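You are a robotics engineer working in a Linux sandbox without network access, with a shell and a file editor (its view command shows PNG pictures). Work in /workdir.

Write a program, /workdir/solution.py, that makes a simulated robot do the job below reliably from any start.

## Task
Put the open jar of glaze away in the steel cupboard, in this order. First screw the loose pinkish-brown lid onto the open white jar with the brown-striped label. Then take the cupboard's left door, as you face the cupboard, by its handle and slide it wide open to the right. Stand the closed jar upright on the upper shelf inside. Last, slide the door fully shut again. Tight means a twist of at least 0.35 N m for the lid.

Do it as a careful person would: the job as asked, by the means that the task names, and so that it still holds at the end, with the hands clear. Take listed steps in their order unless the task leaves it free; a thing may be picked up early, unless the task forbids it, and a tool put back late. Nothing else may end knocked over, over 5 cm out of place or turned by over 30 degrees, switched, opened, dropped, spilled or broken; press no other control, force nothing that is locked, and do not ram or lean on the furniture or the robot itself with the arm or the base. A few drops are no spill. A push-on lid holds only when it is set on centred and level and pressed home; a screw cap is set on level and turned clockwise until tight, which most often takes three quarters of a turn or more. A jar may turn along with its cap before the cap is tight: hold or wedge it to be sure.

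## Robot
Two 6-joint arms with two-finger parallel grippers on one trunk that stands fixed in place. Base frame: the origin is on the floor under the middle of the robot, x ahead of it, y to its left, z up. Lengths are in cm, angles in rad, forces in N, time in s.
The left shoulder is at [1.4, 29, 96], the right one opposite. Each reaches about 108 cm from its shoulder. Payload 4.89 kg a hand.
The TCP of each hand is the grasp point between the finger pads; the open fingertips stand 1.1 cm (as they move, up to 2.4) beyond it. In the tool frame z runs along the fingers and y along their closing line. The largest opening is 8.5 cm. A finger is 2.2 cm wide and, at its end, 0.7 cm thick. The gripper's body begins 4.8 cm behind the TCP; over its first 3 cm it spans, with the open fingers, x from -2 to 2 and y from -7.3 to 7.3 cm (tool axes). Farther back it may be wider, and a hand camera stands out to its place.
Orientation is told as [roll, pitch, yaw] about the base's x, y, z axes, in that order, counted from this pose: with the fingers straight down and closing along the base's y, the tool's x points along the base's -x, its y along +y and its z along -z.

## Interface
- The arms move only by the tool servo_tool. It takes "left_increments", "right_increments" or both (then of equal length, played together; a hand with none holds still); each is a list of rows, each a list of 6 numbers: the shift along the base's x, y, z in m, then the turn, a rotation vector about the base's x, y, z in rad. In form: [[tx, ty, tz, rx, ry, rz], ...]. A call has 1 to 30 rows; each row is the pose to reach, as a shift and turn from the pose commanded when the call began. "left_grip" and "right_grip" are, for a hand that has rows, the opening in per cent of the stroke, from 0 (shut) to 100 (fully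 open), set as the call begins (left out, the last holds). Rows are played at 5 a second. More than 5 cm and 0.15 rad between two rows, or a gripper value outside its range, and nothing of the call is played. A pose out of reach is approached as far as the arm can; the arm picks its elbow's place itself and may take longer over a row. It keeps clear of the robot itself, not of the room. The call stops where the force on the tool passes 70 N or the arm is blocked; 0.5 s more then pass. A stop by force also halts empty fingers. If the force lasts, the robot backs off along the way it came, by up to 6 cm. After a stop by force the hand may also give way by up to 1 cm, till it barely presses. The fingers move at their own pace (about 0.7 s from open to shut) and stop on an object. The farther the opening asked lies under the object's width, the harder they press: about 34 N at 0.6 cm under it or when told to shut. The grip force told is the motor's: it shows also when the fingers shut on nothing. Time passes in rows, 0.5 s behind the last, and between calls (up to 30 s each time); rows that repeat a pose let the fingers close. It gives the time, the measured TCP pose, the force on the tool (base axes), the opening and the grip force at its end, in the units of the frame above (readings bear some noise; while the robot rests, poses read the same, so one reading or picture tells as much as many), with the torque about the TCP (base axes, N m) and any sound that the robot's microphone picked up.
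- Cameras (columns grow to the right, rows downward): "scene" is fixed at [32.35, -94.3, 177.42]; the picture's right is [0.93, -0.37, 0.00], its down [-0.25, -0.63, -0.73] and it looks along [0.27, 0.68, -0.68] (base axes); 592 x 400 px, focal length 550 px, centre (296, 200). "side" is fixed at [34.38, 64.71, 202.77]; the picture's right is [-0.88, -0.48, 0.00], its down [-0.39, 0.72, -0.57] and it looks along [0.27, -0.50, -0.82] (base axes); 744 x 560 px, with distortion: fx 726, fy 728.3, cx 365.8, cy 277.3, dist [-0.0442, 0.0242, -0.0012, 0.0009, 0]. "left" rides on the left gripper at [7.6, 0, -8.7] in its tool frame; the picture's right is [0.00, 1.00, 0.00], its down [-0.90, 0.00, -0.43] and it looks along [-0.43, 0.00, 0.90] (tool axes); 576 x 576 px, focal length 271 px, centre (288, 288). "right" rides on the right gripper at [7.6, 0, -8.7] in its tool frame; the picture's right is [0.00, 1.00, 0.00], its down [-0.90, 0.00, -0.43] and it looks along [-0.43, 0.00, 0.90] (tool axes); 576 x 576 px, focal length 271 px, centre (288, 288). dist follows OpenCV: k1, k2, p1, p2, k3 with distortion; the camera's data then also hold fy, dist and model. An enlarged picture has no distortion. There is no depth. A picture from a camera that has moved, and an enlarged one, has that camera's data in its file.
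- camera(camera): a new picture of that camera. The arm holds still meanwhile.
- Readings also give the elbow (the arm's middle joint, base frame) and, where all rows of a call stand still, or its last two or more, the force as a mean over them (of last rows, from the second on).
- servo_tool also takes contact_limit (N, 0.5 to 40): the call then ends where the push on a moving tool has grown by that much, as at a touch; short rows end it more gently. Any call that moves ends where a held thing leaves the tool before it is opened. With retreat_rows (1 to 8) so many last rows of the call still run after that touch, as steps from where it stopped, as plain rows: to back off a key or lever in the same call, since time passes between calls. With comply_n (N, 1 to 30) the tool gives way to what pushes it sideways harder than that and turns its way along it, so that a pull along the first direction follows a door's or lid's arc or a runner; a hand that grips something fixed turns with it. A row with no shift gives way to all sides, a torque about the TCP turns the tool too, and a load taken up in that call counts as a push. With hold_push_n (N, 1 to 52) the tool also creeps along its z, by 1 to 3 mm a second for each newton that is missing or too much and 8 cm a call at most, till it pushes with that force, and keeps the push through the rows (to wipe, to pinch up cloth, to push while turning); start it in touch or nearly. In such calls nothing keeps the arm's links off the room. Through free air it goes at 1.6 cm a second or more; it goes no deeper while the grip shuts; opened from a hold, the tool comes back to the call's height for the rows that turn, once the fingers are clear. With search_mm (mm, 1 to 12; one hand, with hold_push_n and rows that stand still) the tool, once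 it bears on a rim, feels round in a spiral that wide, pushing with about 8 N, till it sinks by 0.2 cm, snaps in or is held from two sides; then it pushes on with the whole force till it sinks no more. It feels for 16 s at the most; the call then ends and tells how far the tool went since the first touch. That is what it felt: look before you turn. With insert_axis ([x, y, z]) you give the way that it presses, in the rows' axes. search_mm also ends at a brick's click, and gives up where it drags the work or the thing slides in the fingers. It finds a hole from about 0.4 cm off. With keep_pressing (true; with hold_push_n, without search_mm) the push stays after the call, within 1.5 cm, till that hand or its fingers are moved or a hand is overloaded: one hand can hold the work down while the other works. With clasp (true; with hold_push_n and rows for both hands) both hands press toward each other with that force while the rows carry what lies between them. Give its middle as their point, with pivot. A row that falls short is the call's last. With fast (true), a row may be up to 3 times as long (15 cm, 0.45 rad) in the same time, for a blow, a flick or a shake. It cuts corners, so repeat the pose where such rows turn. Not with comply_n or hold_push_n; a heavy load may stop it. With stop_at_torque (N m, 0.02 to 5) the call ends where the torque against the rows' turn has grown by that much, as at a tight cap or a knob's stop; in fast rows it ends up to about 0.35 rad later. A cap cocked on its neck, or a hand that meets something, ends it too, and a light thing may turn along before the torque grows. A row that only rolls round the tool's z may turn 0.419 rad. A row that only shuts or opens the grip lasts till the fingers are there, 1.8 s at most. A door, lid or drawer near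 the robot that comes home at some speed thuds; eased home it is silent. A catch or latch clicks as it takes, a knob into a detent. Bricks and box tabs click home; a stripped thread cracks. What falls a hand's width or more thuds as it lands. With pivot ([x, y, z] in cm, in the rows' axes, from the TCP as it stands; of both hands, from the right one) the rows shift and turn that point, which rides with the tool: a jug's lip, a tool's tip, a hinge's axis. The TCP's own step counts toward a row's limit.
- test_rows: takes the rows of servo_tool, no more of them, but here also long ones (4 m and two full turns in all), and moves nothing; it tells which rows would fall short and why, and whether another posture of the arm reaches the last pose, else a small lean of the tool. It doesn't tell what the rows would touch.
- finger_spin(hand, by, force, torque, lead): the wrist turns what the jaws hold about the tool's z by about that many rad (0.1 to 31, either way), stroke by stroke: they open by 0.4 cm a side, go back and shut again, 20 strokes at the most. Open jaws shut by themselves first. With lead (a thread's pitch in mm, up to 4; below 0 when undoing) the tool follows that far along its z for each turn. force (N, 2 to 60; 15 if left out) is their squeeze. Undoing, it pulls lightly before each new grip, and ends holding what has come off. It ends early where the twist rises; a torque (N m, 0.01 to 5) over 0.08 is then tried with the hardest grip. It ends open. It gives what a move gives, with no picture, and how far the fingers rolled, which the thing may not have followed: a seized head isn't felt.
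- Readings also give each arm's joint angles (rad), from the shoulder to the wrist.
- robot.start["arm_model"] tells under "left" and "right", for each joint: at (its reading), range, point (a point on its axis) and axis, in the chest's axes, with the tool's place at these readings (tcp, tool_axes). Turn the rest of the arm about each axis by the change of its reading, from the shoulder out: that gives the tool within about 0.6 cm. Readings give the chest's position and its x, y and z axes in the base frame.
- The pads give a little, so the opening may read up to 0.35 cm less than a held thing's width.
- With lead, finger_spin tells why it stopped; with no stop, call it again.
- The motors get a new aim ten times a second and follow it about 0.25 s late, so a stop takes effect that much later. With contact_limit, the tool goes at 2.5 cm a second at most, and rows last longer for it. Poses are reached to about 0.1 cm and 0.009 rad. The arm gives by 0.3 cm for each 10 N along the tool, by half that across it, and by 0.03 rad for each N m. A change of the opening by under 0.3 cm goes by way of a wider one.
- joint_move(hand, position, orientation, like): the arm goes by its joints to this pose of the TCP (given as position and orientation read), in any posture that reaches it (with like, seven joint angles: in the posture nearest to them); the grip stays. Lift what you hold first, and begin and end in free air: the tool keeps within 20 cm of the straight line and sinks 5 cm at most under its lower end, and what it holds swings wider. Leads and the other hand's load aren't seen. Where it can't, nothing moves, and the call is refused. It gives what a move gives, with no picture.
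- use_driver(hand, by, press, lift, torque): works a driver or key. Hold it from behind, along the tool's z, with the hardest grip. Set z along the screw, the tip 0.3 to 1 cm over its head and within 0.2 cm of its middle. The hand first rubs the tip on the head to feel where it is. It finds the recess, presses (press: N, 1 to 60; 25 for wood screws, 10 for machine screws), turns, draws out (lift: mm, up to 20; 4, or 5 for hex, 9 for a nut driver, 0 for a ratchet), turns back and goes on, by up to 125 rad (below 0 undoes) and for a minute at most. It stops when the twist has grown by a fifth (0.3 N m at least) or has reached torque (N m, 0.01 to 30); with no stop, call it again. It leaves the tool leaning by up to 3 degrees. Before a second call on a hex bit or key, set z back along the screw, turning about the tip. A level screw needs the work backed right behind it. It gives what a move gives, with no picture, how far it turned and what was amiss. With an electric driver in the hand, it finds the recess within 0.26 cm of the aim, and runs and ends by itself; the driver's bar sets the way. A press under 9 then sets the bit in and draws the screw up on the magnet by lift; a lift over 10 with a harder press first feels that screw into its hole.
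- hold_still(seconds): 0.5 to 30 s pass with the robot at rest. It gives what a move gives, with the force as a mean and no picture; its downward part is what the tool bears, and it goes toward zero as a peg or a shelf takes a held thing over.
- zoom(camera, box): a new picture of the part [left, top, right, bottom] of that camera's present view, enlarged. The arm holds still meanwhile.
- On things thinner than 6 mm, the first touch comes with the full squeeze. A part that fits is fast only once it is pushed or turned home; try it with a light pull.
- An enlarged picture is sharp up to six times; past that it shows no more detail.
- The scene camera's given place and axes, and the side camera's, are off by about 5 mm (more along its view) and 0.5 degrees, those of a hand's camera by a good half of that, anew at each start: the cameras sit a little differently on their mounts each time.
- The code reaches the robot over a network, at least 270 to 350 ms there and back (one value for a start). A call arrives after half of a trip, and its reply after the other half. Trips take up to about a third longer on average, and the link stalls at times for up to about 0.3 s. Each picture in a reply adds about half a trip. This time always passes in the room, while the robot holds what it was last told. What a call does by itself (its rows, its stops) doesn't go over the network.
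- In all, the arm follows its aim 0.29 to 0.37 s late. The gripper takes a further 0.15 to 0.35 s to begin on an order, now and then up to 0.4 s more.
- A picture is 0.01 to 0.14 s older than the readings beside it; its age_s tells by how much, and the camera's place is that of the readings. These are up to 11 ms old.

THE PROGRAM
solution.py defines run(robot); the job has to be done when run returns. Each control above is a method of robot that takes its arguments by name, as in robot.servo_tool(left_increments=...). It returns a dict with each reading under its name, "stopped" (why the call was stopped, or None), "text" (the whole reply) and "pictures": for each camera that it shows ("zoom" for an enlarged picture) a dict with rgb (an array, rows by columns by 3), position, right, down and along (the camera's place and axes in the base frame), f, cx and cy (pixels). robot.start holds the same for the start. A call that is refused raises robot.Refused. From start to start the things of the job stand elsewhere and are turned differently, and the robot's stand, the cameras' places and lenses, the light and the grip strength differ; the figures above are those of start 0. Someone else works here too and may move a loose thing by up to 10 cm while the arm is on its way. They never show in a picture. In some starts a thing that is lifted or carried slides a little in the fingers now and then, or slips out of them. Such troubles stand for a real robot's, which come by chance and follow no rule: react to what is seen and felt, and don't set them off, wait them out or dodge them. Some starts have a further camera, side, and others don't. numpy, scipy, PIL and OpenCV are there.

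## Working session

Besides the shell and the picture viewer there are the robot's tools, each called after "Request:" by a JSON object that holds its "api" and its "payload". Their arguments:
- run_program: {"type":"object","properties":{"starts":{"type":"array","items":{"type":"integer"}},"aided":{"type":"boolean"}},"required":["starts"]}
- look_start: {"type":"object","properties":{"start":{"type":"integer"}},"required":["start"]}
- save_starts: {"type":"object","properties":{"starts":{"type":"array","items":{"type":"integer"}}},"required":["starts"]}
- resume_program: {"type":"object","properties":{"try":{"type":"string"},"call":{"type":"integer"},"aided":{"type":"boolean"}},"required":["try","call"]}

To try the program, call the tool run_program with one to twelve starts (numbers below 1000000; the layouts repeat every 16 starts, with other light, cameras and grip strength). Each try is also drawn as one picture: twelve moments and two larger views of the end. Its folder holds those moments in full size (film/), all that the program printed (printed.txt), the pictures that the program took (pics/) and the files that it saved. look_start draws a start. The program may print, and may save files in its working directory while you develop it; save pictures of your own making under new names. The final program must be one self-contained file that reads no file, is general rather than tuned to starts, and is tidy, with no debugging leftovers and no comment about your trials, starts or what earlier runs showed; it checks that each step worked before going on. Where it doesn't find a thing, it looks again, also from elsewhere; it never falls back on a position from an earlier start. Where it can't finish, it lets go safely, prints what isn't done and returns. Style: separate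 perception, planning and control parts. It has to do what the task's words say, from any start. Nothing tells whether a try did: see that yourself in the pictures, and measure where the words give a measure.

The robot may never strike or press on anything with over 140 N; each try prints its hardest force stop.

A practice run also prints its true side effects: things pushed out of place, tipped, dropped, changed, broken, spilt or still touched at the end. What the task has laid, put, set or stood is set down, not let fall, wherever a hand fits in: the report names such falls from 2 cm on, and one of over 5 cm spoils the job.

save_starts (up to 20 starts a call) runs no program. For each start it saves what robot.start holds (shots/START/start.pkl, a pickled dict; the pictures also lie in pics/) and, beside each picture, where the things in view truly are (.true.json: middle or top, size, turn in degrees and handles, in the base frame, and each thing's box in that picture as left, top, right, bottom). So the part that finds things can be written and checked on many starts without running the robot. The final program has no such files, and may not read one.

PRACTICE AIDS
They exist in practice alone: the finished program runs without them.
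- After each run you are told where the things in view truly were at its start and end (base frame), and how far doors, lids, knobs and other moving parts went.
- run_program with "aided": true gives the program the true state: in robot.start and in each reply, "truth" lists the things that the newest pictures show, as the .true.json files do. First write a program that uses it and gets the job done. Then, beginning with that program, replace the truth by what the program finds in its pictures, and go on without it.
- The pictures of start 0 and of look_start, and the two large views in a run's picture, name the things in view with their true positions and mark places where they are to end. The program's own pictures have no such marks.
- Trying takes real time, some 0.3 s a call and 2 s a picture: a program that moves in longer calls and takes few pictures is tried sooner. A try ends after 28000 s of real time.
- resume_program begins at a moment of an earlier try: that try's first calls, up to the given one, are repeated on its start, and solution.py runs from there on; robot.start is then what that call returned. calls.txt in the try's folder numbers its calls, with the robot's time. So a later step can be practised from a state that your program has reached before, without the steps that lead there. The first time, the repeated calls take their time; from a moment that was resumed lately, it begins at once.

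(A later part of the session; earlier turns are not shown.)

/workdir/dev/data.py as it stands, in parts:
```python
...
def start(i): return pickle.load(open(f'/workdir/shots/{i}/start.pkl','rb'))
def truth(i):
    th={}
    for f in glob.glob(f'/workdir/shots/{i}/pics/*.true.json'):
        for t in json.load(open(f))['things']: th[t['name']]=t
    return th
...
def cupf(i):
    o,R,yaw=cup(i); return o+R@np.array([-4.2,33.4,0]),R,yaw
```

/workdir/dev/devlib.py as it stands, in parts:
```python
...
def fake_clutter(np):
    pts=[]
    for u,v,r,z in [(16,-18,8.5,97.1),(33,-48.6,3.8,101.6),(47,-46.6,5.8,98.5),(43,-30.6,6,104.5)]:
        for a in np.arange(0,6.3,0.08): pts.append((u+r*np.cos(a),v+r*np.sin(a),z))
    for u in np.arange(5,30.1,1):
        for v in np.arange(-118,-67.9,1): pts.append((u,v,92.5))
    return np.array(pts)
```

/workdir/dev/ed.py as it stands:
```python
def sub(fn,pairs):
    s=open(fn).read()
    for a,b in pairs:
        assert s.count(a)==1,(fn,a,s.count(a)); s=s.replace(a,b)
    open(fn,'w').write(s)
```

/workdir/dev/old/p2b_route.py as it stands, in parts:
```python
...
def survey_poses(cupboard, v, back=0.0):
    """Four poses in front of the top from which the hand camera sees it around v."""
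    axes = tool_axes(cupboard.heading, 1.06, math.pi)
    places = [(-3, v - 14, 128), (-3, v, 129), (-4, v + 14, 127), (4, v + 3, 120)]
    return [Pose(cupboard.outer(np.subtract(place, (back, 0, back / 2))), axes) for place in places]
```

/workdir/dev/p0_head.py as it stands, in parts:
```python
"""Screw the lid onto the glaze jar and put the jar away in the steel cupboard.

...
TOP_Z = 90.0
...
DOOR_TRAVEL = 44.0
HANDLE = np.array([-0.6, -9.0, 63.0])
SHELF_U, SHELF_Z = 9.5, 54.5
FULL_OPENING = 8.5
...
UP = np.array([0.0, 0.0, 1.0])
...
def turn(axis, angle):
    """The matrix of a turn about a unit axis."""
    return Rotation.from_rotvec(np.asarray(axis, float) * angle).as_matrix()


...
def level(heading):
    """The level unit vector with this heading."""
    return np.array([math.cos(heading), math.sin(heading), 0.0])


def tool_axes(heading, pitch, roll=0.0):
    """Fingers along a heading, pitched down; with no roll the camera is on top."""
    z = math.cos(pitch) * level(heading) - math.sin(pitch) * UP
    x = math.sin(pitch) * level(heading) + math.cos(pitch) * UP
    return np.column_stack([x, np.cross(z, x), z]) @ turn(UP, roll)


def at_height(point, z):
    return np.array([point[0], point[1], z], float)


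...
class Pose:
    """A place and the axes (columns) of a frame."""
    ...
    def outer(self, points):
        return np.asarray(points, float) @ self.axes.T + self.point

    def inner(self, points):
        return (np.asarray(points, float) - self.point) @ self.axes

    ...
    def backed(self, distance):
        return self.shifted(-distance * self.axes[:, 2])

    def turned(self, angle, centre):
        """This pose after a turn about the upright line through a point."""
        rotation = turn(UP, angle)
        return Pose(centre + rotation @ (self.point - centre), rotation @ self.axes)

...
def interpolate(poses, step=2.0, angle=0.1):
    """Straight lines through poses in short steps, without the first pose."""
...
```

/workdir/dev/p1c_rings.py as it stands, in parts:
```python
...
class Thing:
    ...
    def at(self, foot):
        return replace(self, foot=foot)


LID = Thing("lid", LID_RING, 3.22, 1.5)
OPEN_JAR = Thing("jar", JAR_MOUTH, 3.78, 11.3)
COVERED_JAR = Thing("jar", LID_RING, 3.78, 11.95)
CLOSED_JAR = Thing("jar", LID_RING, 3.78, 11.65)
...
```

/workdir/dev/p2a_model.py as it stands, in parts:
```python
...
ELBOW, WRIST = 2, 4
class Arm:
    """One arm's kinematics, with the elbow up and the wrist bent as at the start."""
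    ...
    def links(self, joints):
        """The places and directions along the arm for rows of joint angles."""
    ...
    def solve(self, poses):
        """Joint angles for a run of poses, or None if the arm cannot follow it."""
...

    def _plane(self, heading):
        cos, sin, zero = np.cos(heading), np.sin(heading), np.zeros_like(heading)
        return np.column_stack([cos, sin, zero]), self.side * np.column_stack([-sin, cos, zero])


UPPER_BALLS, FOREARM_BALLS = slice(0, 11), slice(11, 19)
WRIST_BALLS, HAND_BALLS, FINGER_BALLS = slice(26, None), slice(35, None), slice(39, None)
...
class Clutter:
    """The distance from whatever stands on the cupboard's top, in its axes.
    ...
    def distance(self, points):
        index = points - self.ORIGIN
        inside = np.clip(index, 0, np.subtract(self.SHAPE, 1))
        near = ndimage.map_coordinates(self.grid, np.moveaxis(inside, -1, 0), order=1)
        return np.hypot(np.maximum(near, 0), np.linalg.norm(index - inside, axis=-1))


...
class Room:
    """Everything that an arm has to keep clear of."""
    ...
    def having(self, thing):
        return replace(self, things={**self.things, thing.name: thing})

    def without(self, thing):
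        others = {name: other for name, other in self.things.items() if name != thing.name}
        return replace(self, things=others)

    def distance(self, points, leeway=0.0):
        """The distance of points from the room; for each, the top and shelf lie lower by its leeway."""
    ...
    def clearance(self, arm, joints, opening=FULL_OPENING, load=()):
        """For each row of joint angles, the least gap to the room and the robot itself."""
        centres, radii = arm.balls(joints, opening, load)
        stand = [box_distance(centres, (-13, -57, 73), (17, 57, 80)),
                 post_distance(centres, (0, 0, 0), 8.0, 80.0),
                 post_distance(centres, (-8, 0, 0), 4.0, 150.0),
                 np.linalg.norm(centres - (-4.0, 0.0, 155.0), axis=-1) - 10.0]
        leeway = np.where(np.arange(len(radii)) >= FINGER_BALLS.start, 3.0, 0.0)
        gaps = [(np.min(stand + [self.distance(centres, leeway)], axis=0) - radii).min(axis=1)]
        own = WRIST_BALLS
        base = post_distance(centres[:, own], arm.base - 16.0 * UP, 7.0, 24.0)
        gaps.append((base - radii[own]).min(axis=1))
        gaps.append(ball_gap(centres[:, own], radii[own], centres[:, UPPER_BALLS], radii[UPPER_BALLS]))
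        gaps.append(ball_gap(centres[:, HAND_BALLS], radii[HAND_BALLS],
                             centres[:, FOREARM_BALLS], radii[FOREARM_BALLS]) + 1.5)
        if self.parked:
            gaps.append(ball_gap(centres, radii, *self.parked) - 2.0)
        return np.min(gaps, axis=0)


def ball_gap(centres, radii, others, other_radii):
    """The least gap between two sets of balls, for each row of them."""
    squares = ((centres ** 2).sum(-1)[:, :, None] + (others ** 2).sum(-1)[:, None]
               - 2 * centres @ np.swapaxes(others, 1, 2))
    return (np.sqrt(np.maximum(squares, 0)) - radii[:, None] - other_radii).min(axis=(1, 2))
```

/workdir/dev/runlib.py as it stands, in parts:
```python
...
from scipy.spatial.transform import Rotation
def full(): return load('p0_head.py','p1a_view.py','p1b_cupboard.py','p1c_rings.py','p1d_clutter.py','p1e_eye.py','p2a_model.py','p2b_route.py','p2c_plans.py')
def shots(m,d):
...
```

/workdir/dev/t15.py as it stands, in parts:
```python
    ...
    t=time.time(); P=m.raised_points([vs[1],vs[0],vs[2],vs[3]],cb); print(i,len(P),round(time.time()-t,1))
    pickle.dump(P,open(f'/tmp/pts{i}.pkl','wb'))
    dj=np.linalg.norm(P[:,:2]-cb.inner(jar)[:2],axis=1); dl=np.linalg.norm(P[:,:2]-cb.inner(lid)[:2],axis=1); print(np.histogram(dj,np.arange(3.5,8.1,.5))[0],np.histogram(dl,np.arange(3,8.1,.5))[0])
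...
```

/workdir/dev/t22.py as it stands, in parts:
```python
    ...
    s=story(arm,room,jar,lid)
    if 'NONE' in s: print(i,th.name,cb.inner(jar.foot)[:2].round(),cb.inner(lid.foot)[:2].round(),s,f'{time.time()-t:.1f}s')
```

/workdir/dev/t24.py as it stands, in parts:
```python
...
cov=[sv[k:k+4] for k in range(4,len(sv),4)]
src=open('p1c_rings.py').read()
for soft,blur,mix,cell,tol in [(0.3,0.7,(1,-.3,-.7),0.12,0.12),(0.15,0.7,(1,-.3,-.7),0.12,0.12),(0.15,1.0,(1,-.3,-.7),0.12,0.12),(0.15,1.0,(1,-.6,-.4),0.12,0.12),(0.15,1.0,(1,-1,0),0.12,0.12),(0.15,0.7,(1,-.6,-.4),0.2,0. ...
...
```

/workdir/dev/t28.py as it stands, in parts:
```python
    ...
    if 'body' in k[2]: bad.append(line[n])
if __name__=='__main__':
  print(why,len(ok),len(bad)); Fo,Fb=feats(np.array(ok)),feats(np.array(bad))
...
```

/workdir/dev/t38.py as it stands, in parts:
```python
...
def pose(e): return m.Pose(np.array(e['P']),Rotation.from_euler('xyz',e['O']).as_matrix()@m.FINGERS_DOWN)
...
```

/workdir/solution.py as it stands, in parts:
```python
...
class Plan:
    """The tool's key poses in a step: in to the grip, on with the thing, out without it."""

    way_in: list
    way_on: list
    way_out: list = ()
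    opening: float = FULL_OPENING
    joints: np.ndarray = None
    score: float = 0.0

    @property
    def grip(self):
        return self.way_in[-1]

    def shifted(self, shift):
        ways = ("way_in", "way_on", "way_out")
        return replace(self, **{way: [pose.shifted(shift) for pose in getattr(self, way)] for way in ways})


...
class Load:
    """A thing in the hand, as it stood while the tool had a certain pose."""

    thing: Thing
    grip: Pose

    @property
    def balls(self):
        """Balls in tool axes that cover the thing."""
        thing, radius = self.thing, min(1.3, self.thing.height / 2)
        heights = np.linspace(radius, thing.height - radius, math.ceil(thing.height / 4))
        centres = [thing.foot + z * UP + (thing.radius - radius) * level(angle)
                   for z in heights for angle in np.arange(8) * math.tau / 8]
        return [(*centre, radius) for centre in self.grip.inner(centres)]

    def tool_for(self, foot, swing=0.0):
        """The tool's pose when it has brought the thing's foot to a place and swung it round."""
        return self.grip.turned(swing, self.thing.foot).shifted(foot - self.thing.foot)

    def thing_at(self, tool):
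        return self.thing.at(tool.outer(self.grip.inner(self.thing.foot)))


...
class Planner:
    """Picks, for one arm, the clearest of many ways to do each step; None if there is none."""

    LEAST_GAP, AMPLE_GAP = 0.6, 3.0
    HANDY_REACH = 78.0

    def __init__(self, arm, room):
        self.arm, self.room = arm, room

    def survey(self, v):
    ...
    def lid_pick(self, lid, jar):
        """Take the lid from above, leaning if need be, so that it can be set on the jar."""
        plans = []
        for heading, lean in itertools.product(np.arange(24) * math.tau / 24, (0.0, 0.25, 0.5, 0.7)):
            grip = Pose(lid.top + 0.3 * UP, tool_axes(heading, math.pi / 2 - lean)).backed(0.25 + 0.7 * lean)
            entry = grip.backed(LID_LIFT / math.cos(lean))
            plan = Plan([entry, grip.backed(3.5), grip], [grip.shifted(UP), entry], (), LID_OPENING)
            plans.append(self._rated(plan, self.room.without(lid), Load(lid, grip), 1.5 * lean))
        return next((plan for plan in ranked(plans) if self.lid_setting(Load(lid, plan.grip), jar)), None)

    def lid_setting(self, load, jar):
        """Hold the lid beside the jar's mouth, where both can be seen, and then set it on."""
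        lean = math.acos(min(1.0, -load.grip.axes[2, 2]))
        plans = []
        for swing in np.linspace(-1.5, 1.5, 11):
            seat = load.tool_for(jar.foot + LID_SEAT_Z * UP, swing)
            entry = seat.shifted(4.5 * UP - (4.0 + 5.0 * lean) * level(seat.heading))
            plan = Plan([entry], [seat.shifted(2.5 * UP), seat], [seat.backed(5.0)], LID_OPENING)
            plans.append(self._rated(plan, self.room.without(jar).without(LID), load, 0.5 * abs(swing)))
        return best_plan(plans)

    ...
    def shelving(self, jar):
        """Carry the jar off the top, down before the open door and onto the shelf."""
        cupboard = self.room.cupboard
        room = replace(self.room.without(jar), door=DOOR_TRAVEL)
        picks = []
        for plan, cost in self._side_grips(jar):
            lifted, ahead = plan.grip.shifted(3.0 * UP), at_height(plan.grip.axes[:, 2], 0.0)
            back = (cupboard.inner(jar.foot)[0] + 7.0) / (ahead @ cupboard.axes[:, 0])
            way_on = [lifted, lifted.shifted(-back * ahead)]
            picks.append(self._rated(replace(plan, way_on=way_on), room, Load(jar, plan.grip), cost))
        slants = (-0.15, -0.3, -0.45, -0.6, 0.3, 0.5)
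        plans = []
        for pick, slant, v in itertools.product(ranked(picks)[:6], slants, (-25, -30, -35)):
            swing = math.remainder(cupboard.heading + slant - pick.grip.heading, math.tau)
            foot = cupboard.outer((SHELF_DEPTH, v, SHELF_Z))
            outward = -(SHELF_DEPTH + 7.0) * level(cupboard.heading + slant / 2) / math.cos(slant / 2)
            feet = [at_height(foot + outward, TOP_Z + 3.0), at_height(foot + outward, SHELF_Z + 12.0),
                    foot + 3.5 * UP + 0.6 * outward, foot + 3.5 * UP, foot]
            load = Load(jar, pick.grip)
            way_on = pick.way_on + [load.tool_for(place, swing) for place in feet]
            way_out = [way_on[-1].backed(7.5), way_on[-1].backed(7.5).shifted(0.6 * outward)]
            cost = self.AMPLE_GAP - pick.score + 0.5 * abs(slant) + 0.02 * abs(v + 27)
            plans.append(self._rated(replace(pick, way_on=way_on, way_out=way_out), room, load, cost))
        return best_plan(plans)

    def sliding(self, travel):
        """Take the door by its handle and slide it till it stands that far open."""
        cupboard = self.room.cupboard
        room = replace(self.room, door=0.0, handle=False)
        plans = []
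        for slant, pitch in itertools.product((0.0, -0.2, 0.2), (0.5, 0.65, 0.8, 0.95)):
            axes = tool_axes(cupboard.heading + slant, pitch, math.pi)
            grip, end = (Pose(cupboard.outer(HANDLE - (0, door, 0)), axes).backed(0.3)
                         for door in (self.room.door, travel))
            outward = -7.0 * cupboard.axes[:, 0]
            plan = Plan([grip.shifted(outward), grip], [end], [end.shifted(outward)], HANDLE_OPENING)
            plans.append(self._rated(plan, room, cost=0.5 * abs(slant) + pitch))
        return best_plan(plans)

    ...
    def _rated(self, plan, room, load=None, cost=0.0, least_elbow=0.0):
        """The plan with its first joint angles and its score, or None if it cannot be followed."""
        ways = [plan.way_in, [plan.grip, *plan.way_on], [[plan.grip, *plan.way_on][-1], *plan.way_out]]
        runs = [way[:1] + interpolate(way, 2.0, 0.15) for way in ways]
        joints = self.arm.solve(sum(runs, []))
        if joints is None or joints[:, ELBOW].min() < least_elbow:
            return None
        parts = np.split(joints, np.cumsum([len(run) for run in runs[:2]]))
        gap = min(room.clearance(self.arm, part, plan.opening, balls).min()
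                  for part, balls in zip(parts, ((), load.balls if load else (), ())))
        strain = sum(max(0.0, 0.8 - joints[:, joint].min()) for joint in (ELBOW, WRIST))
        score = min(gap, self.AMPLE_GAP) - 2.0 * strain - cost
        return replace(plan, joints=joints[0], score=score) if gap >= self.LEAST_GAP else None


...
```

```bash
cd /workdir/dev && mkdir -p old/v1 && cp p*.py old/v1/ && cat > p2c_plans.py <<'E'


LID_OPENING, HANDLE_OPENING = 7.85, 4.0
LID_LIFT, LID_SEAT_Z = 15.0, 10.5
CARRYING_GRIPS = ((7.0, 0.35), (7.0, 0.45))
HOLDING_GRIPS = ((4.5, 0.3), (6.0, 0.45))
SCREW_STROKE, TIGHTENING_TURN = 1.5, 0.3
SHELF_DEPTH = SHELF_U + 8.0


@dataclass(frozen=True)
class Plan:
    """The tool's key poses in a step: in to the grip, on with the thing, out without it."""

    way_in: list
    way_on: list = ()
    way_out: list = ()
    opening: float = FULL_OPENING
    joints: np.ndarray = None
    score: float = 0.0
    partner: "Plan" = None

    @property
    def grip(self):
        return self.way_in[-1]

    @property
    def end(self):
        return [self.grip, *self.way_on][-1]

    def shifted(self, shift):
        ways = {way: getattr(self, way) for way in ("way_in", "way_on", "way_out")}
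        return replace(self, **{way: [pose.shifted(shift) for pose in ways[way]] for way in ways})


@dataclass(frozen=True)
class Load:
    """A thing in the hand, as it stood while the tool had a certain pose."""

    thing: Thing
    grip: Pose

    @property
    def balls(self):
        """Balls in tool axes that cover the thing."""
        thing, radius = self.thing, min(1.3, self.thing.height / 2)
        heights = np.linspace(radius, thing.height - radius, math.ceil(thing.height / 4))
        centres = [thing.foot + z * UP + (thing.radius - radius) * level(angle)
                   for z in heights for angle in np.arange(8) * math.tau / 8]
        return [(*centre, radius) for centre in self.grip.inner(centres)]

    def tool_for(self, foot, swing=0.0):
        """The tool's pose when it has brought the thing's foot to a place and swung it round."""
        return self.grip.turned(swing, self.thing.foot).shifted(foot - self.thing.foot)

    def thing_at(self, tool):
        return self.thing.at(tool.outer(self.grip.inner(self.thing.foot)))


def ranked(plans):
    return sorted(filter(None, plans), key=lambda plan: -plan.score)


def best_plan(plans):
    return next(iter(ranked(plans)), None)


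class Planner:
    """Picks, for one arm, the clearest of many ways to do each step; None if there is none."""

    LEAST_GAP, AMPLE_GAP = 0.6, 3.0
    HANDY_REACH = 78.0

    def __init__(self, arm, room, helper):
        self.arm, self.room, self.helper = arm, room, helper
        self.cupboard, self.jar = room.cupboard, room.things.get("jar")

    def survey(self, v):
        """Four poses in front of the top from which the hand camera sees it around v."""
        axes = tool_axes(self.cupboard.heading, 1.06, math.pi)
        places = np.array([(-3, v - 14, 128), (-3, v, 129), (-4, v + 14, 127), (4, v + 3, 120)])
        plans = []
        for back in (0.0, 4.0, 8.0, 12.0, 16.0):
            points = self.cupboard.outer(places - (back, 0, back / 2))
            plan = Plan([Pose(point, axes) for point in points])
            plans.append(self._rated(plan, self.room, cost=0.2 * back))
        return best_plan(plans)

    def shelf_view(self):
        """A pose before the open door from which the hand camera sees the shelf."""
        plans = []
        for v, pitch, roll in itertools.product((-22, -27, -32), (0.5, 0.7, 0.9), (0.0, math.pi)):
            axes = tool_axes(self.cupboard.heading, pitch, roll)
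            camera = Pose(self.cupboard.outer((-6.0, v, SHELF_Z + 24.0)), axes)
            plans.append(self._rated(Plan([Pose(camera.outer((-7.6, 0, 8.7)), axes)]), self.room))
        return best_plan(plans)

    def lid_pick(self):
        """Take the lid from above, leaning if need be, so that it can be set on the jar."""
        lid, plans = self.room.things["lid"], []
        for heading, lean in itertools.product(all_round(24), (0.0, 0.25, 0.5, 0.7)):
            axes = tool_axes(heading, math.pi / 2 - lean)
            grip = Pose(lid.top + 0.3 * UP, axes).backed(0.25 + 0.7 * lean)
            entry = grip.backed(LID_LIFT / math.cos(lean))
            plan = Plan([entry, grip.backed(3.5), grip], [grip.shifted(UP), entry], (), LID_OPENING)
            plans.append(self._rated(plan, self.room.without(lid), Load(lid, grip), 1.5 * lean))
        return next((plan for plan in ranked(plans) if self.lid_setting(Load(lid, plan.grip))), None)

    def lid_setting(self, load):
        """Hold the lid beside the jar's mouth, where both can be seen, and then set it on."""
        lean = math.acos(min(1.0, -load.grip.axes[2, 2]))
        room, plans = self.room.without(self.jar).without(LID), []
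        for swing in np.linspace(-1.5, 1.5, 11):
            seat = load.tool_for(self.jar.foot + LID_SEAT_Z * UP, swing)
            entry = seat.shifted(4.5 * UP - (4.0 + 5.0 * lean) * level(seat.heading))
            plan = Plan([entry], [seat.shifted(2.5 * UP), seat], [seat.backed(5.0)], LID_OPENING)
            plans.append(self._rated(plan, room, load, 0.5 * abs(swing)))
        return best_plan(plans)

    def screwing(self):
        """Take the lid on the jar from above, with room for a whole stroke of the wrist."""
        plans = []
        for heading in all_round(24):
            grip = Pose(self.jar.top + 0.3 * UP, tool_axes(heading, math.pi / 2))
            end = grip.turned(-SCREW_STROKE - TIGHTENING_TURN, self.jar.foot)
            plan = Plan([grip.backed(4.5), grip], [end], [end.backed(4.5)], LID_OPENING)
            plans.append(self._rated(plan, self.room.without(self.jar)))
        return best_plan(plans)

    def holding(self):
        """Hold the jar where it stands, the camera underneath, while the helper screws the lid."""
        room = self.room.without(self.jar)
        return self._partnered(self._rated(plan, room, cost=cost)
                               for plan, cost in self._side_grips(HOLDING_GRIPS, math.pi))

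    def meeting(self):
        """Carry the jar to between the arms and hold it there while the helper screws the lid."""
        room, middle, plans = self.room.without(self.jar), (self.arm.base + self.helper.base) / 2, []
        for pick, ahead, swing in itertools.product(self._picks(HOLDING_GRIPS, room), (45, 55, 65),
                                                    np.linspace(-1.8, 1.8, 9)):
            load = Load(self.jar, pick.grip)
            end = load.tool_for(at_height(middle + (ahead, 0, 0), TOP_Z + 3.0), swing)
            for way_on in (pick.way_on[:1], pick.way_on):
                plan = replace(pick, way_on=[*way_on, end])
                plans.append(self._rated(plan, room, load, 0.3 * abs(swing) + 0.1 * len(way_on)))
        return self._partnered(plans)

    def helping(self):
        """The planner of the helper, as if this arm were out of its way."""
        return Planner(self.helper, replace(self.room, parked=()), self.arm)

    def workable(self, in_place):
        """Whether the jar can be closed, where it stands or in the air, and then be put away."""
        room = self.room.without(LID).having(COVERED_JAR.at(self.jar.foot))
        covered = Planner(self.arm, room, self.helper)
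        return bool((covered.helping().holding() if in_place else covered.meeting())
                    and ("lid" not in self.room.things or self.lid_pick()) and covered.shelving())

    def staging(self, test):
        """Bring the jar, barely lifted, to a free place where a planner passes the test."""
        jar = self.jar
        for foot in self._free_places():
            plans = []
            for plan, cost in self._side_grips(CARRYING_GRIPS):
                load, shift = Load(jar, plan.grip), foot - jar.foot
                way_on = [plan.grip.shifted(step) for step in (1.5 * UP, shift + 1.5 * UP, shift)]
                plan = replace(plan, way_on=way_on, way_out=plan.shifted(shift).way_in[-2::-1])
                plans.append(self._rated(plan, self.room.without(jar), load, cost))
            if any(plans) and test(Planner(self.arm, self.room.having(jar.at(foot)), self.helper)):
                return best_plan(plans)
        return None

    def shelving(self):
        """Carry the jar off the top, down before the open door and onto the shelf.

        Where the arm is cramped, the jar dips forward on the way down.
        """
        room = replace(self.room.without(self.jar), door=DOOR_TRAVEL)
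        picks, plans = self._picks(CARRYING_GRIPS, room), []
        for dip in (0.0, 0.25, 0.5):
            for pick, slant, v in itertools.product(picks, np.linspace(-0.75, 0.75, 11),
                                                    (-20, -25, -30, -35)):
                load = Load(self.jar, pick.grip)
                way_on, way_out = self._way_to_shelf(load, slant, v, dip)
                plan = replace(pick, way_on=pick.way_on + way_on, way_out=way_out)
                cost = self.AMPLE_GAP - pick.score + 0.5 * abs(slant) + 0.04 * abs(v + 27) + 2 * dip
                plans.append(self._rated(plan, room, load, cost))
            if any(plan.score > 1.0 for plan in ranked(plans)):
                break
        return best_plan(plans)

    def sliding(self, travel):
        """Take the door by its handle and slide it till it stands that far open."""
        room, plans = replace(self.room, door=0.0, handle=False), []
        for slant, pitch in itertools.product((0.0, -0.2, 0.2), (0.5, 0.65, 0.8, 0.95)):
            axes = tool_axes(self.cupboard.heading + slant, pitch, math.pi)
            grip, end = (Pose(self.cupboard.outer(HANDLE - (0, door, 0)), axes).backed(0.3)
                         for door in (self.room.door, travel))
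            outward = -7.0 * self.cupboard.axes[:, 0]
            plan = Plan([grip.shifted(outward), grip], [end], [end.shifted(outward)], HANDLE_OPENING)
            plans.append(self._rated(plan, room, cost=0.5 * abs(slant) + pitch))
        return best_plan(plans)

    def _way_to_shelf(self, load, slant, v, dip):
        """The ways on, from before the top's edge, and out for a place and a slant on the shelf."""
        heading = self.cupboard.heading
        swing = math.remainder(heading + slant - load.grip.heading, math.tau)
        end = load.tool_for(self.cupboard.outer((SHELF_DEPTH, v, SHELF_Z)), swing)
        outward = -level(heading + slant / 2) / math.cos(slant / 2)
        before = end.shifted((SHELF_DEPTH + 7.0) * outward)
        before = Pose(before.point, turn(np.cross(UP, level(heading + slant)), dip) @ before.axes)
        way_on = [before.shifted((TOP_Z + 3.0 - SHELF_Z) * UP), before.shifted(12.0 * UP),
                  end.shifted(3.5 * UP + 14.0 * outward), end.shifted(3.5 * UP), end]
        return way_on, [end.backed(7.5), end.backed(7.5).shifted(12.0 * outward)]

    def _free_places(self):
        """Places near the top's front with room for the hand around the jar, the best first."""
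        grid = itertools.product(range(6, 20, 2), range(-66, -20, 3), [TOP_Z])
        feet = self.cupboard.outer(list(grid))
        gaps = self.room.without(self.jar).distance(feet + 2.0 * UP, leeway=20.0)
        reaches = np.linalg.norm((feet - self.arm.base)[:, :2], axis=1)
        merits = (np.minimum(gaps, 12.0) - 1.5 * np.maximum(reaches - self.HANDY_REACH, 0)
                  - 0.1 * np.linalg.norm(feet - self.jar.foot, axis=1))
        return [feet[index] for index in np.argsort(-merits)[:20] if gaps[index] > self.jar.radius + 2]

    def _side_grips(self, grips, roll=0.0):
        """Ways in to the jar from the side, at these heights and pitches, each with its cost."""
        for slant, (height, pitch) in itertools.product(np.linspace(-1.2, 1.2, 17), grips):
            heading = self.cupboard.heading + slant
            point = self.jar.foot + height * UP - 0.4 * level(heading)
            grip = Pose(point, tool_axes(heading, pitch, roll))
            entry = Pose(at_height(grip.backed(15.0).point, TOP_Z + 19.0), grip.axes)
            yield Plan([entry, grip.backed(7.5), grip]), 0.5 * abs(slant)

    def _picks(self, grips, room):
        """The best few plans that lift the jar and draw it out beyond the top's edge."""
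        picks = []
        for plan, cost in self._side_grips(grips):
            lifted, ahead = plan.grip.shifted(3.0 * UP), at_height(plan.grip.axes[:, 2], 0.0)
            back = (self.cupboard.inner(self.jar.foot)[0] + 7.0) / (ahead @ self.cupboard.axes[:, 0])
            plan = replace(plan, way_on=[lifted, lifted.shifted(-back * ahead)])
            picks.append(self._rated(plan, room, Load(self.jar, plan.grip), cost))
        return ranked(picks)[:6]

    def _partnered(self, holds):
        """The best of these plans for holding the jar, with the helper's plan for screwing."""
        plans = []
        for hold in ranked(holds)[:8]:
            room = replace(self.room.having(Load(self.jar, hold.grip).thing_at(hold.end)),
                           parked=self.arm.obstacle(self.arm.solve([hold.end]), FULL_OPENING))
            partner = Planner(self.helper, room, self.arm).screwing()
            plans.append(partner and replace(hold, partner=partner, score=hold.score + partner.score))
        return best_plan(plans)

    def _rated(self, plan, room, load=None, cost=0.0):
        """The plan with its first joint angles and its score, or None if it cannot be followed."""
        ways = [plan.way_in, [plan.grip, *plan.way_on], [plan.end, *plan.way_out]]
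        if any(self.arm.solve([pose]) is None for way in ways for pose in way):
            return None
        runs = [way[:1] + interpolate(way, 2.0, 0.15) for way in ways]
        joints = self.arm.solve(sum(runs, []))
        if joints is None:
            return None
        parts = np.split(joints, np.cumsum([len(run) for run in runs[:2]]))
        gap = min(room.clearance(self.arm, part, plan.opening, balls).min()
                  for part, balls in zip(parts, ((), load.balls if load else (), ())))
        strain = sum(max(0.0, 0.8 - joints[:, joint].min()) for joint in (ELBOW, WRIST))
        score = min(gap, self.AMPLE_GAP) - 2.0 * strain - cost
        return replace(plan, joints=joints[0], score=score) if gap >= self.LEAST_GAP else None
E
python3 - <<'E'
from ed import sub
sub('p2c_plans.py',[("""        if any(self.arm.solve([pose]) is None for way in ways for pose in way):
            return None
""",""),("for angle in np.arange(8) * math.tau / 8]","for angle in all_round(8)]")])
sub('p0_head.py',[("def tool_axes(","""def all_round(count):
    return np.arange(count) * math.tau / count


def tool_axes(""")])
sub('p2a_model.py',[("""    def _plane(self, heading):""","""    def obstacle(self, joints, opening):
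        \"\"\"The balls that the other arm keeps out of; the robot wants more room round the links.\"\"\"
        centres, radii = self.balls(joints, opening)
        radii[:HAND_BALLS.start] += 2.0
        radii[UPPER_BALLS] += 3.0
        return centres, radii

    def _plane(self, heading):"""),("ball_gap(centres, radii, *self.parked) - 2.0","ball_gap(centres, radii, *self.parked)")])
E
cat > t17.py <<'E'
from logs import *
import dataclasses,sys
m=load('p0_head.py','p1a_view.py','p1c_rings.py','p2a_model.py','p2b_route.py','p2c_plans.py')
PTS={i%16:pickle.load(open(f'/tmp/pts{i}.pkl','rb')) for i in (16,19,20,27,28,29,33,34,38,46,47,56)}
def setup(i,dj=(0,0,0),dl=(0,0,0)):
    s=start(i); o,R,yaw=cupf(i); cb=m.Pose(o,R); jar=m.OPEN_JAR.at(m.at_height(truth(i)['glaze jar']['centre'],90)); lid=m.LID.at(cb.outer([17,-57,90]))
    P=PTS.get(i); 
    if P is None: P=fake_clutter(np)
    P=P[(np.linalg.norm(P[:,:2]-cb.inner(jar.foot)[:2],axis=1)>5.8)&(np.linalg.norm(P[:,:2]-cb.inner(lid.foot)[:2],axis=1)>4.7)]
    jar=jar.at(jar.foot+dj); lid=lid.at(lid.foot+dl)
    w='left' if i==2 else 'right'; arm=m.Arm(w,s); oth=m.Arm('right' if i==2 else 'left',s)
    return arm,oth,m.Room(cb,m.Clutter(P,max(18,cb.inner(jar.foot)[0],cb.inner(lid.foot)[0])+14),{'jar':jar,'lid':lid},parked=oth.obstacle(m.REST,8.5))
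def story(arm,oth,room):
    cb=room.cupboard; out=[]; P=lambda: m.Planner(arm,room,oth)
    def d(p):
        if p is None: return 'NONE'
        g=p.grip; return f'{p.score:.1f}(h{math.remainder(math.atan2(-g.axes[0,1],g.axes[1,1])-cb.heading,math.tau):.1f} p{math.asin(min(1,-g.axes[2,2])):.2f})'
    for ip in (True,False):
        test=lambda pl: pl.workable(ip)
        if test(P()): break
        p=P().staging(test)
        if p:
            jar=m.Load(P().jar,p.grip).thing_at(p.end); room=room.having(jar); out.append('fetch '+d(p)+str(cb.inner(jar.foot)[:2].round())); break
    else: out.append('UNWORKABLE')
    p=P().lid_pick(); out.append('lid '+d(p))
    if p: out.append('set '+d(P().lid_setting(m.Load(room.things['lid'],p.grip))))
    room=room.without(m.LID).having(m.COVERED_JAR.at(P().jar.foot))
    p=P().helping().holding(); out.append('hold '+d(p))
    if not p: p=P().meeting(); out.append('meet '+d(p)+(str(p.end.point.round())+str(len(p.way_on)) if p else ''))
    if p: out.append('screw '+d(p.partner))
    out.append('door '+d(P().sliding(44)))
    room=room.having(m.CLOSED_JAR.at(P().jar.foot))
    p=P().shelving(); out.append('shelf '+d(p)+(f' h{p.end.heading-cb.heading:.2f} v{cb.inner(p.end.point)[1]:.0f} dip{math.asin(-p.way_on[2].axes[2,2]):.2f}' if p else ''))
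    room=dataclasses.replace(room,door=44); out.append('view '+d(P().shelf_view()))
    return ' '.join(out)
if __name__=='__main__':
  for i in map(int,sys.argv[1:]) if sys.argv[1:] else range(16):
    arm,oth,room=setup(i); cb=room.cupboard; t=time.time()
    print(i,cb.inner(room.things['jar'].foot)[:2].round(),story(arm,oth,room),f'{time.time()-t:.1f}s',flush=True)
E
python3 t17.py
```

```text
0 [ 16. -45.] fetch 2.8(h2.8 p0.45)[ 10. -48.] lid 2.6(h-1.8 p1.32) set 3.0(h-1.8 p1.32) hold 3.3(h0.1 p0.45) screw 1.2(h1.0 p1.57) door 1.2(h0.0 p0.50) shelf 2.6(h2.8 p0.45) h-0.15 v-30 dip0.45 view 3.0(h-3.1 p0.50) 3.0s
1 [  5. -51.] lid 1.9(h-2.9 p1.32) set 3.0(h-2.9 p1.32) hold 5.1(h-0.6 p0.30) screw 2.7(h0.3 p1.57) door 1.1(h0.0 p0.65) shelf 1.4(h2.8 p0.45) h-0.30 v-35 dip0.45 view 3.0(h-3.1 p0.50) 2.4s
2 [ 23. -37.] UNWORKABLE lid 3.0(h2.4 p1.57) set 3.0(h2.4 p1.57) hold NONE meet NONE door 1.1(h0.0 p0.95) shelf -2.9(h2.7 p0.45) h-0.60 v-25 dip0.45 view NONE 18.0s
3 [ 19. -47.] fetch 2.4(h2.7 p0.45)[  6. -51.] lid 1.1(h-2.1 p0.87) set 3.0(h-2.1 p0.87) hold 3.3(h-0.6 p0.30) screw 2.6(h0.3 p1.57) door 1.2(h0.0 p0.50) shelf 2.0(h2.7 p0.45) h-0.15 v-30 dip0.45 view 3.0(h-3.1 p0.50) 2.5s
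4 [  6. -43.] lid 2.6(h-2.9 p1.32) set 2.9(h-2.6 p1.32) hold 5.9(h-0.1 p0.30) screw 2.9(h0.8 p1.57) door 1.2(h0.0 p0.50) shelf 2.4(h2.8 p0.45) h-0.15 v-30 dip0.45 view 3.0(h-3.1 p0.50) 2.6s
5 [  4. -46.] lid 2.6(h-2.6 p1.32) set 3.0(h-2.6 p1.32) hold 5.9(h-0.1 p0.30) screw 3.0(h0.8 p1.57) door 1.2(h0.0 p0.50) shelf 2.7(h3.0 p0.45) h-0.15 v-30 dip0.45 view 3.0(h-3.1 p0.50) 2.7s
6 [  8. -33.] lid 2.6(h-2.9 p1.32) set 2.9(h3.1 p1.32) hold 4.9(h0.0 p0.30) screw 2.6(h0.8 p1.57) door 1.2(h0.0 p0.50) shelf 1.6(h3.0 p0.45) h-0.00 v-25 dip0.45 view 3.0(h-3.1 p0.50) 2.9s
7 [ 28. -51.] fetch 1.5(h-2.7 p0.45)[ 18. -48.] lid 1.3(h-2.4 p1.07) set 3.0(h-2.4 p1.07) hold 2.2(h-0.1 p0.45) screw 1.1(h0.8 p1.57) door 0.5(h0.0 p0.95) shelf 0.8(h2.8 p0.45) h0.00 v-25 dip0.95 view 3.0(h-3.1 p0.50) 6.2s
8 [ 11. -43.] lid 2.6(h-2.6 p1.32) set 3.0(h-2.6 p1.32) hold 2.1(h-0.1 p0.45) screw 0.3(h0.8 p1.57) door 1.2(h0.0 p0.50) shelf 2.4(h2.8 p0.45) h-0.15 v-30 dip0.45 view 3.0(h-3.1 p0.50) 2.7s
9 [ 15. -38.] lid 2.6(h-2.6 p1.32) set 3.0(h-2.6 p1.32) hold 1.2(h0.1 p0.45) screw 0.2(h1.0 p1.57) door 1.2(h0.0 p0.50) shelf 2.8(h3.0 p0.45) h-0.00 v-25 dip0.45 view 3.0(h-3.1 p0.50) 3.0s
10 [  8. -40.] lid 2.6(h-2.6 p1.32) set 3.0(h-2.6 p1.32) hold 5.1(h0.0 p0.30) screw 2.8(h0.8 p1.57) door 1.2(h0.0 p0.50) shelf 2.8(h3.0 p0.45) h-0.00 v-25 dip0.45 view 3.0(h-3.1 p0.50) 2.9s
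11 [  5. -59.] lid 1.7(h-0.8 p1.57) set 3.0(h-0.8 p1.57) hold 5.9(h-0.1 p0.30) screw 3.0(h0.8 p1.57) door 1.2(h0.0 p0.65) shelf 2.8(h2.8 p0.45) h0.00 v-25 dip0.45 view 3.0(h-3.1 p0.50) 2.8s
12 [ 34. -30.] fetch 1.9(h-2.4 p0.45)[ 18. -36.] lid 3.0(h-2.9 p1.57) set 2.9(h3.1 p1.57) hold 2.2(h-0.1 p0.45) screw 1.1(h0.8 p1.57) door 0.5(h0.0 p0.95) shelf 0.1(h3.0 p0.45) h-0.00 v-25 dip0.95 view 3.0(h-3.1 p0.50) 4.3s
13 [  3. -55.] lid 2.6(h-2.6 p1.32) set 3.0(h-2.6 p1.32) hold 5.9(h-0.1 p0.30) screw 3.0(h0.8 p1.57) door 1.1(h0.0 p0.80) shelf 1.9(h2.8 p0.45) h-0.15 v-30 dip0.45 view 3.0(h-3.1 p0.50) 2.4s
14 [ 26. -39.] fetch 2.4(h2.7 p0.45)[ 18. -39.] lid 3.0(h-2.9 p1.57) set 2.9(h-2.6 p1.57) hold 2.1(h0.0 p0.45) screw 1.0(h0.8 p1.57) door 1.1(h0.0 p0.80) shelf 2.8(h2.8 p0.45) h0.00 v-25 dip0.45 view 3.0(h-3.1 p0.50) 2.8s
15 [  5. -33.] lid 2.6(h-2.9 p1.32) set 2.9(h3.1 p1.32) hold 5.7(h-0.1 p0.30) screw 2.7(h0.8 p1.57) door 1.2(h0.0 p0.50) shelf 2.7(h3.0 p0.45) h-0.15 v-30 dip0.45 view 3.0(h-3.1 p0.50) 2.7s
```

```bash
cd /workdir/dev && python3 - <<'E'
from ed import sub
sub('p2c_plans.py',[("""                  - 0.1 * np.linalg.norm(feet - self.jar.foot, axis=1))""","""                  - 0.1 * np.linalg.norm(feet - self.jar.foot, axis=1)
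                  - 0.3 * np.abs(self.cupboard.inner(feet)[:, 0] - 8.0))""")])
E
cat > t39.py <<'E'
from t17 import *
import itertools
arm,oth,room=setup(2); cb=room.cupboard; UP=m.UP
P=m.Planner(arm,room,oth); print([tuple(cb.inner(f)[:2].round()) for f in P._free_places()[:8]])
for uv in ((23,-37),(8,-40),(10,-46),(16,-40),(8,-66)):
    rm=room.without(m.LID).having(m.COVERED_JAR.at(cb.outer((*uv,90)))); P=m.Planner(arm,rm,oth); r0=rm.without(P.jar)
    pk=P._picks(m.HOLDING_GRIPS,r0); print(uv,'picks',[(round(p.score,1),round(p.grip.heading,2),round(p.grip.point[2])) for p in pk],'shelf',P.shelving() and round(P.shelving().score,1), 'meet',P.meeting() and P.meeting().score)
for x,y in itertools.product((45,55,65),(-10,0,10,20)):
    J=m.COVERED_JAR.at(np.array([x,y,93.])); rm=room.without(m.LID).having(J); row=[]
    for h in np.arange(-1.8,0.9,0.3):
        G=m.Pose(J.foot+4.5*UP-.4*m.level(h),m.tool_axes(h,0.3)); q=arm.solve([G])
        if q is None: row.append('    .    '); continue
        s=m.Planner(oth,dataclasses.replace(rm,parked=arm.obstacle(q,8.5)),arm).screwing()
        row.append(f'{rm.without(J).clearance(arm,q)[0]:4.1f}/{s.score if s else -9:4.1f}')
    print(x,y,' '.join(row))
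E
python3 t39.py
```

```text
[(np.float64(8.0), np.float64(-36.0)), (np.float64(8.0), np.float64(-39.0)), (np.float64(8.0), np.float64(-33.0)), (np.float64(8.0), np.float64(-42.0)), (np.float64(8.0), np.float64(-45.0)), (np.float64(8.0), np.float64(-48.0)), (np.float64(10.0), np.float64(-36.0)), (np.float64(10.0), np.float64(-39.0))]
(23, -37) picks [] shelf -3.3 meet None
(8, -40) picks [(np.float64(2.8), 1.24, 96), (np.float64(2.0), 0.19, 96), (np.float64(1.9), 0.04, 96), (np.float64(1.9), -0.11, 96), (np.float64(1.2), -0.26, 96), (np.float64(-0.5), -0.41, 96)] shelf 2.3 meet None
(10, -46) picks [(np.float64(2.8), 1.09, 96), (np.float64(2.0), 0.19, 96), (np.float64(1.9), 0.04, 96), (np.float64(1.9), -0.11, 96), (np.float64(1.8), -0.26, 96), (np.float64(-0.4), -0.41, 96)] shelf 2.3 meet None
(16, -40) picks [(np.float64(2.1), 0.34, 96), (np.float64(1.3), 0.19, 96), (np.float64(0.0), 0.04, 96)] shelf 1.1 meet None
(8, -66) picks [] shelf None meet None
45 -10     .     19.8/ 0.7 15.5/ 0.9     .         .      8.8/ 0.7     .         .         .         .    
45 0     .     16.6/ 0.7 14.7/ 0.9     .         .         .      9.0/-9.0     .         .         .    
45 10 20.7/-9.0     .      9.2/ 0.9  7.9/ 1.1     .         .      8.6/-9.0     .         .         .    
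45 20 18.6/-9.0 17.0/ 0.7     .         .         .         .         .         .         .         .    
55 -10     .     19.2/ 0.7 19.3/ 0.9     .         .         .     10.1/-9.0     .         .         .    
55 0     .         .     19.8/ 0.9 17.5/ 1.1     .         .     11.6/-9.0     .         .         .    
55 10 18.6/-9.0     .     17.7/ 0.9 15.4/ 1.1     .         .         .         .         .         .    
55 20 14.0/-9.0 17.2/ 0.4     .     12.7/ 0.8 10.1/ 0.6     .         .     10.1/-9.0     .         .    
65 -10     .     17.5/ 0.7 18.3/ 0.9     .         .         .     12.0/-9.0     .         .         .    
65 0     .         .     16.6/ 0.9 18.1/ 1.1     .         .     13.3/-9.0     .         .         .    
65 10 14.0/-9.0     .     14.8/ 0.6 17.7/ 0.8     .         .         .     11.2/-9.0     .         .    
65 20 10.9/-9.0 12.9/-9.0     .     15.5/-9.0 17.1/-9.0     .         .     11.9/-9.0     .         .    
```

```bash
cd /workdir/dev && python3 - <<'E'
from ed import sub
s=open('p2c_plans.py').read()
a=s.index('    def meeting(self):'); b=s.index('    def helping(self):')
s=s[:a]+'''    def meeting(self):
        """Swing the jar round to between the arms and hold it while the helper screws the lid."""
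        base, room, plans = self.arm.base, self.room.without(self.jar), []
        out = at_height(self.jar.foot - base, 0.0)
        for (plan, cost), share in itertools.product(self._side_grips(HOLDING_GRIPS), (0.4, 0.5, 0.6)):
            across = share * (self.helper.base - base)[1] / np.linalg.norm(out)
            swing = math.asin(np.clip(across, -1, 1)) - math.atan2(out[1], out[0])
            lifted = plan.grip.shifted(3.0 * UP)
            way_on = [lifted.turned(angle, base) for angle in np.linspace(0, swing, 5)]
            plans.append(self._rated(replace(plan, way_on=way_on), room, Load(self.jar, plan.grip), cost))
        return self._partnered(plans)

'''+s[b:]
s=s.replace("self._picks(CARRYING_GRIPS, room)","self._picks(room)").replace("def _picks(self, grips, room)","def _picks(self, room)").replace("in self._side_grips(grips):\n            lifted","in self._side_grips(CARRYING_GRIPS):\n            lifted")
open('p2c_plans.py','w').write(s)
E
sed -i 's/math.remainder(math.atan2(-g.axes\[0,1\],g.axes\[1,1\])-cb.heading,math.tau)/math.remainder((math.atan2(g.axes[1,2],g.axes[0,2]) if g.axes[2,2]>-.99 else g.heading)-cb.heading,math.tau)/' t17.py; python3 t17.py
```

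```text
0 [ 16. -45.] fetch 2.9(h-0.1 p0.45)[  8. -45.] lid 2.6(h0.3 p1.32) set 2.9(h-0.0 p1.32) hold 5.1(h0.0 p0.30) screw 2.8(h-2.4 p1.57) door 1.2(h0.0 p0.50) shelf 2.7(h-0.1 p0.45) h-0.15 v-30 dip0.45 view 3.0(h0.0 p0.50) 3.1s
1 [  5. -51.] lid 1.9(h0.3 p1.32) set 3.0(h0.3 p1.32) hold 5.1(h-0.6 p0.30) screw 2.7(h-2.9 p1.57) door 1.1(h0.0 p0.65) shelf 1.4(h-0.3 p0.45) h-0.30 v-35 dip0.45 view 3.0(h0.0 p0.50) 2.4s
2 [ 23. -37.] fetch 1.4(h-0.4 p0.45)[  8. -48.] lid 3.0(h-0.5 p1.57) set 3.0(h-0.5 p1.57) hold NONE meet 3.6(h0.3 p0.30)[51.  0. 98.]5 screw 1.0(h3.1 p1.57) door 1.1(h0.0 p0.95) shelf 2.3(h0.3 p0.45) h0.60 v-30 dip0.45 view NONE 11.6s
3 [ 19. -47.] fetch 2.4(h-0.4 p0.45)[  6. -51.] lid 1.1(h1.0 p0.87) set 3.0(h1.0 p0.87) hold 3.3(h-0.6 p0.30) screw 2.6(h-2.9 p1.57) door 1.2(h0.0 p0.50) shelf 2.0(h-0.4 p0.45) h-0.15 v-30 dip0.45 view 3.0(h0.0 p0.50) 2.5s
4 [  6. -43.] lid 2.6(h0.3 p1.32) set 2.9(h0.6 p1.32) hold 5.9(h-0.1 p0.30) screw 2.9(h-2.4 p1.57) door 1.2(h0.0 p0.50) shelf 2.4(h-0.3 p0.45) h-0.15 v-30 dip0.45 view 3.0(h0.0 p0.50) 2.6s
5 [  4. -46.] lid 2.6(h0.5 p1.32) set 3.0(h0.5 p1.32) hold 5.9(h-0.1 p0.30) screw 3.0(h-2.4 p1.57) door 1.2(h0.0 p0.50) shelf 2.7(h-0.1 p0.45) h-0.15 v-30 dip0.45 view 3.0(h0.0 p0.50) 2.7s
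6 [  8. -33.] lid 2.6(h0.3 p1.32) set 2.9(h-0.0 p1.32) hold 4.9(h0.0 p0.30) screw 2.6(h-2.4 p1.57) door 1.2(h0.0 p0.50) shelf 1.6(h-0.1 p0.45) h-0.00 v-25 dip0.45 view 3.0(h0.0 p0.50) 2.9s
7 [ 28. -51.] fetch 0.9(h0.4 p0.45)[  8. -48.] lid 3.0(h1.6 p1.57) set 3.0(h1.6 p1.57) hold 4.8(h-0.1 p0.30) screw 3.0(h-2.4 p1.57) door 0.5(h0.0 p0.95) shelf 0.8(h-0.3 p0.35) h0.00 v-25 dip0.85 view 3.0(h0.0 p0.50) 4.7s
8 [ 11. -43.] lid 2.6(h0.5 p1.32) set 3.0(h0.5 p1.32) hold 2.1(h-0.1 p0.45) screw 0.3(h-2.4 p1.57) door 1.2(h0.0 p0.50) shelf 2.4(h-0.3 p0.45) h-0.15 v-30 dip0.45 view 3.0(h0.0 p0.50) 2.6s
9 [ 15. -38.] lid 2.6(h0.5 p1.32) set 3.0(h0.5 p1.32) hold 1.2(h0.1 p0.45) screw 0.2(h-2.1 p1.57) door 1.2(h0.0 p0.50) shelf 2.8(h-0.1 p0.45) h-0.00 v-25 dip0.45 view 3.0(h0.0 p0.50) 3.1s
10 [  8. -40.] lid 2.6(h0.5 p1.32) set 3.0(h0.5 p1.32) hold 5.1(h0.0 p0.30) screw 2.8(h-2.4 p1.57) door 1.2(h0.0 p0.50) shelf 2.8(h-0.1 p0.45) h-0.00 v-25 dip0.45 view 3.0(h0.0 p0.50) 2.9s
11 [  5. -59.] lid 1.7(h2.4 p1.57) set 3.0(h2.4 p1.57) hold 5.9(h-0.1 p0.30) screw 3.0(h-2.4 p1.57) door 1.2(h0.0 p0.65) shelf 2.8(h-0.3 p0.45) h0.00 v-25 dip0.45 view 3.0(h0.0 p0.50) 2.9s
12 [ 34. -30.] fetch 1.0(h0.8 p0.45)[  8. -33.] lid 3.0(h0.3 p1.57) set 2.9(h-0.0 p1.57) hold 5.1(h-0.1 p0.30) screw 3.0(h-2.4 p1.57) door 0.5(h0.0 p0.95) shelf 0.8(h0.0 p0.45) h0.00 v-25 dip0.95 view 3.0(h0.0 p0.50) 4.5s
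13 [  3. -55.] lid 2.6(h0.5 p1.32) set 3.0(h0.5 p1.32) hold 5.9(h-0.1 p0.30) screw 3.0(h-2.4 p1.57) door 1.1(h0.0 p0.80) shelf 1.9(h-0.3 p0.45) h-0.15 v-30 dip0.45 view 3.0(h0.0 p0.50) 2.3s
14 [ 26. -39.] fetch 2.2(h-0.3 p0.45)[  8. -39.] lid 3.0(h0.3 p1.57) set 2.9(h-0.0 p1.57) hold 5.1(h-0.1 p0.30) screw 3.0(h-2.4 p1.57) door 1.1(h0.0 p0.80) shelf 2.8(h-0.1 p0.45) h-0.00 v-25 dip0.45 view 3.0(h0.0 p0.50) 3.0s
15 [  5. -33.] lid 2.6(h0.3 p1.32) set 2.9(h-0.0 p1.32) hold 5.7(h-0.1 p0.30) screw 2.7(h-2.4 p1.57) door 1.2(h0.0 p0.50) shelf 2.7(h-0.1 p0.45) h-0.15 v-30 dip0.45 view 3.0(h0.0 p0.50) 2.7s
```

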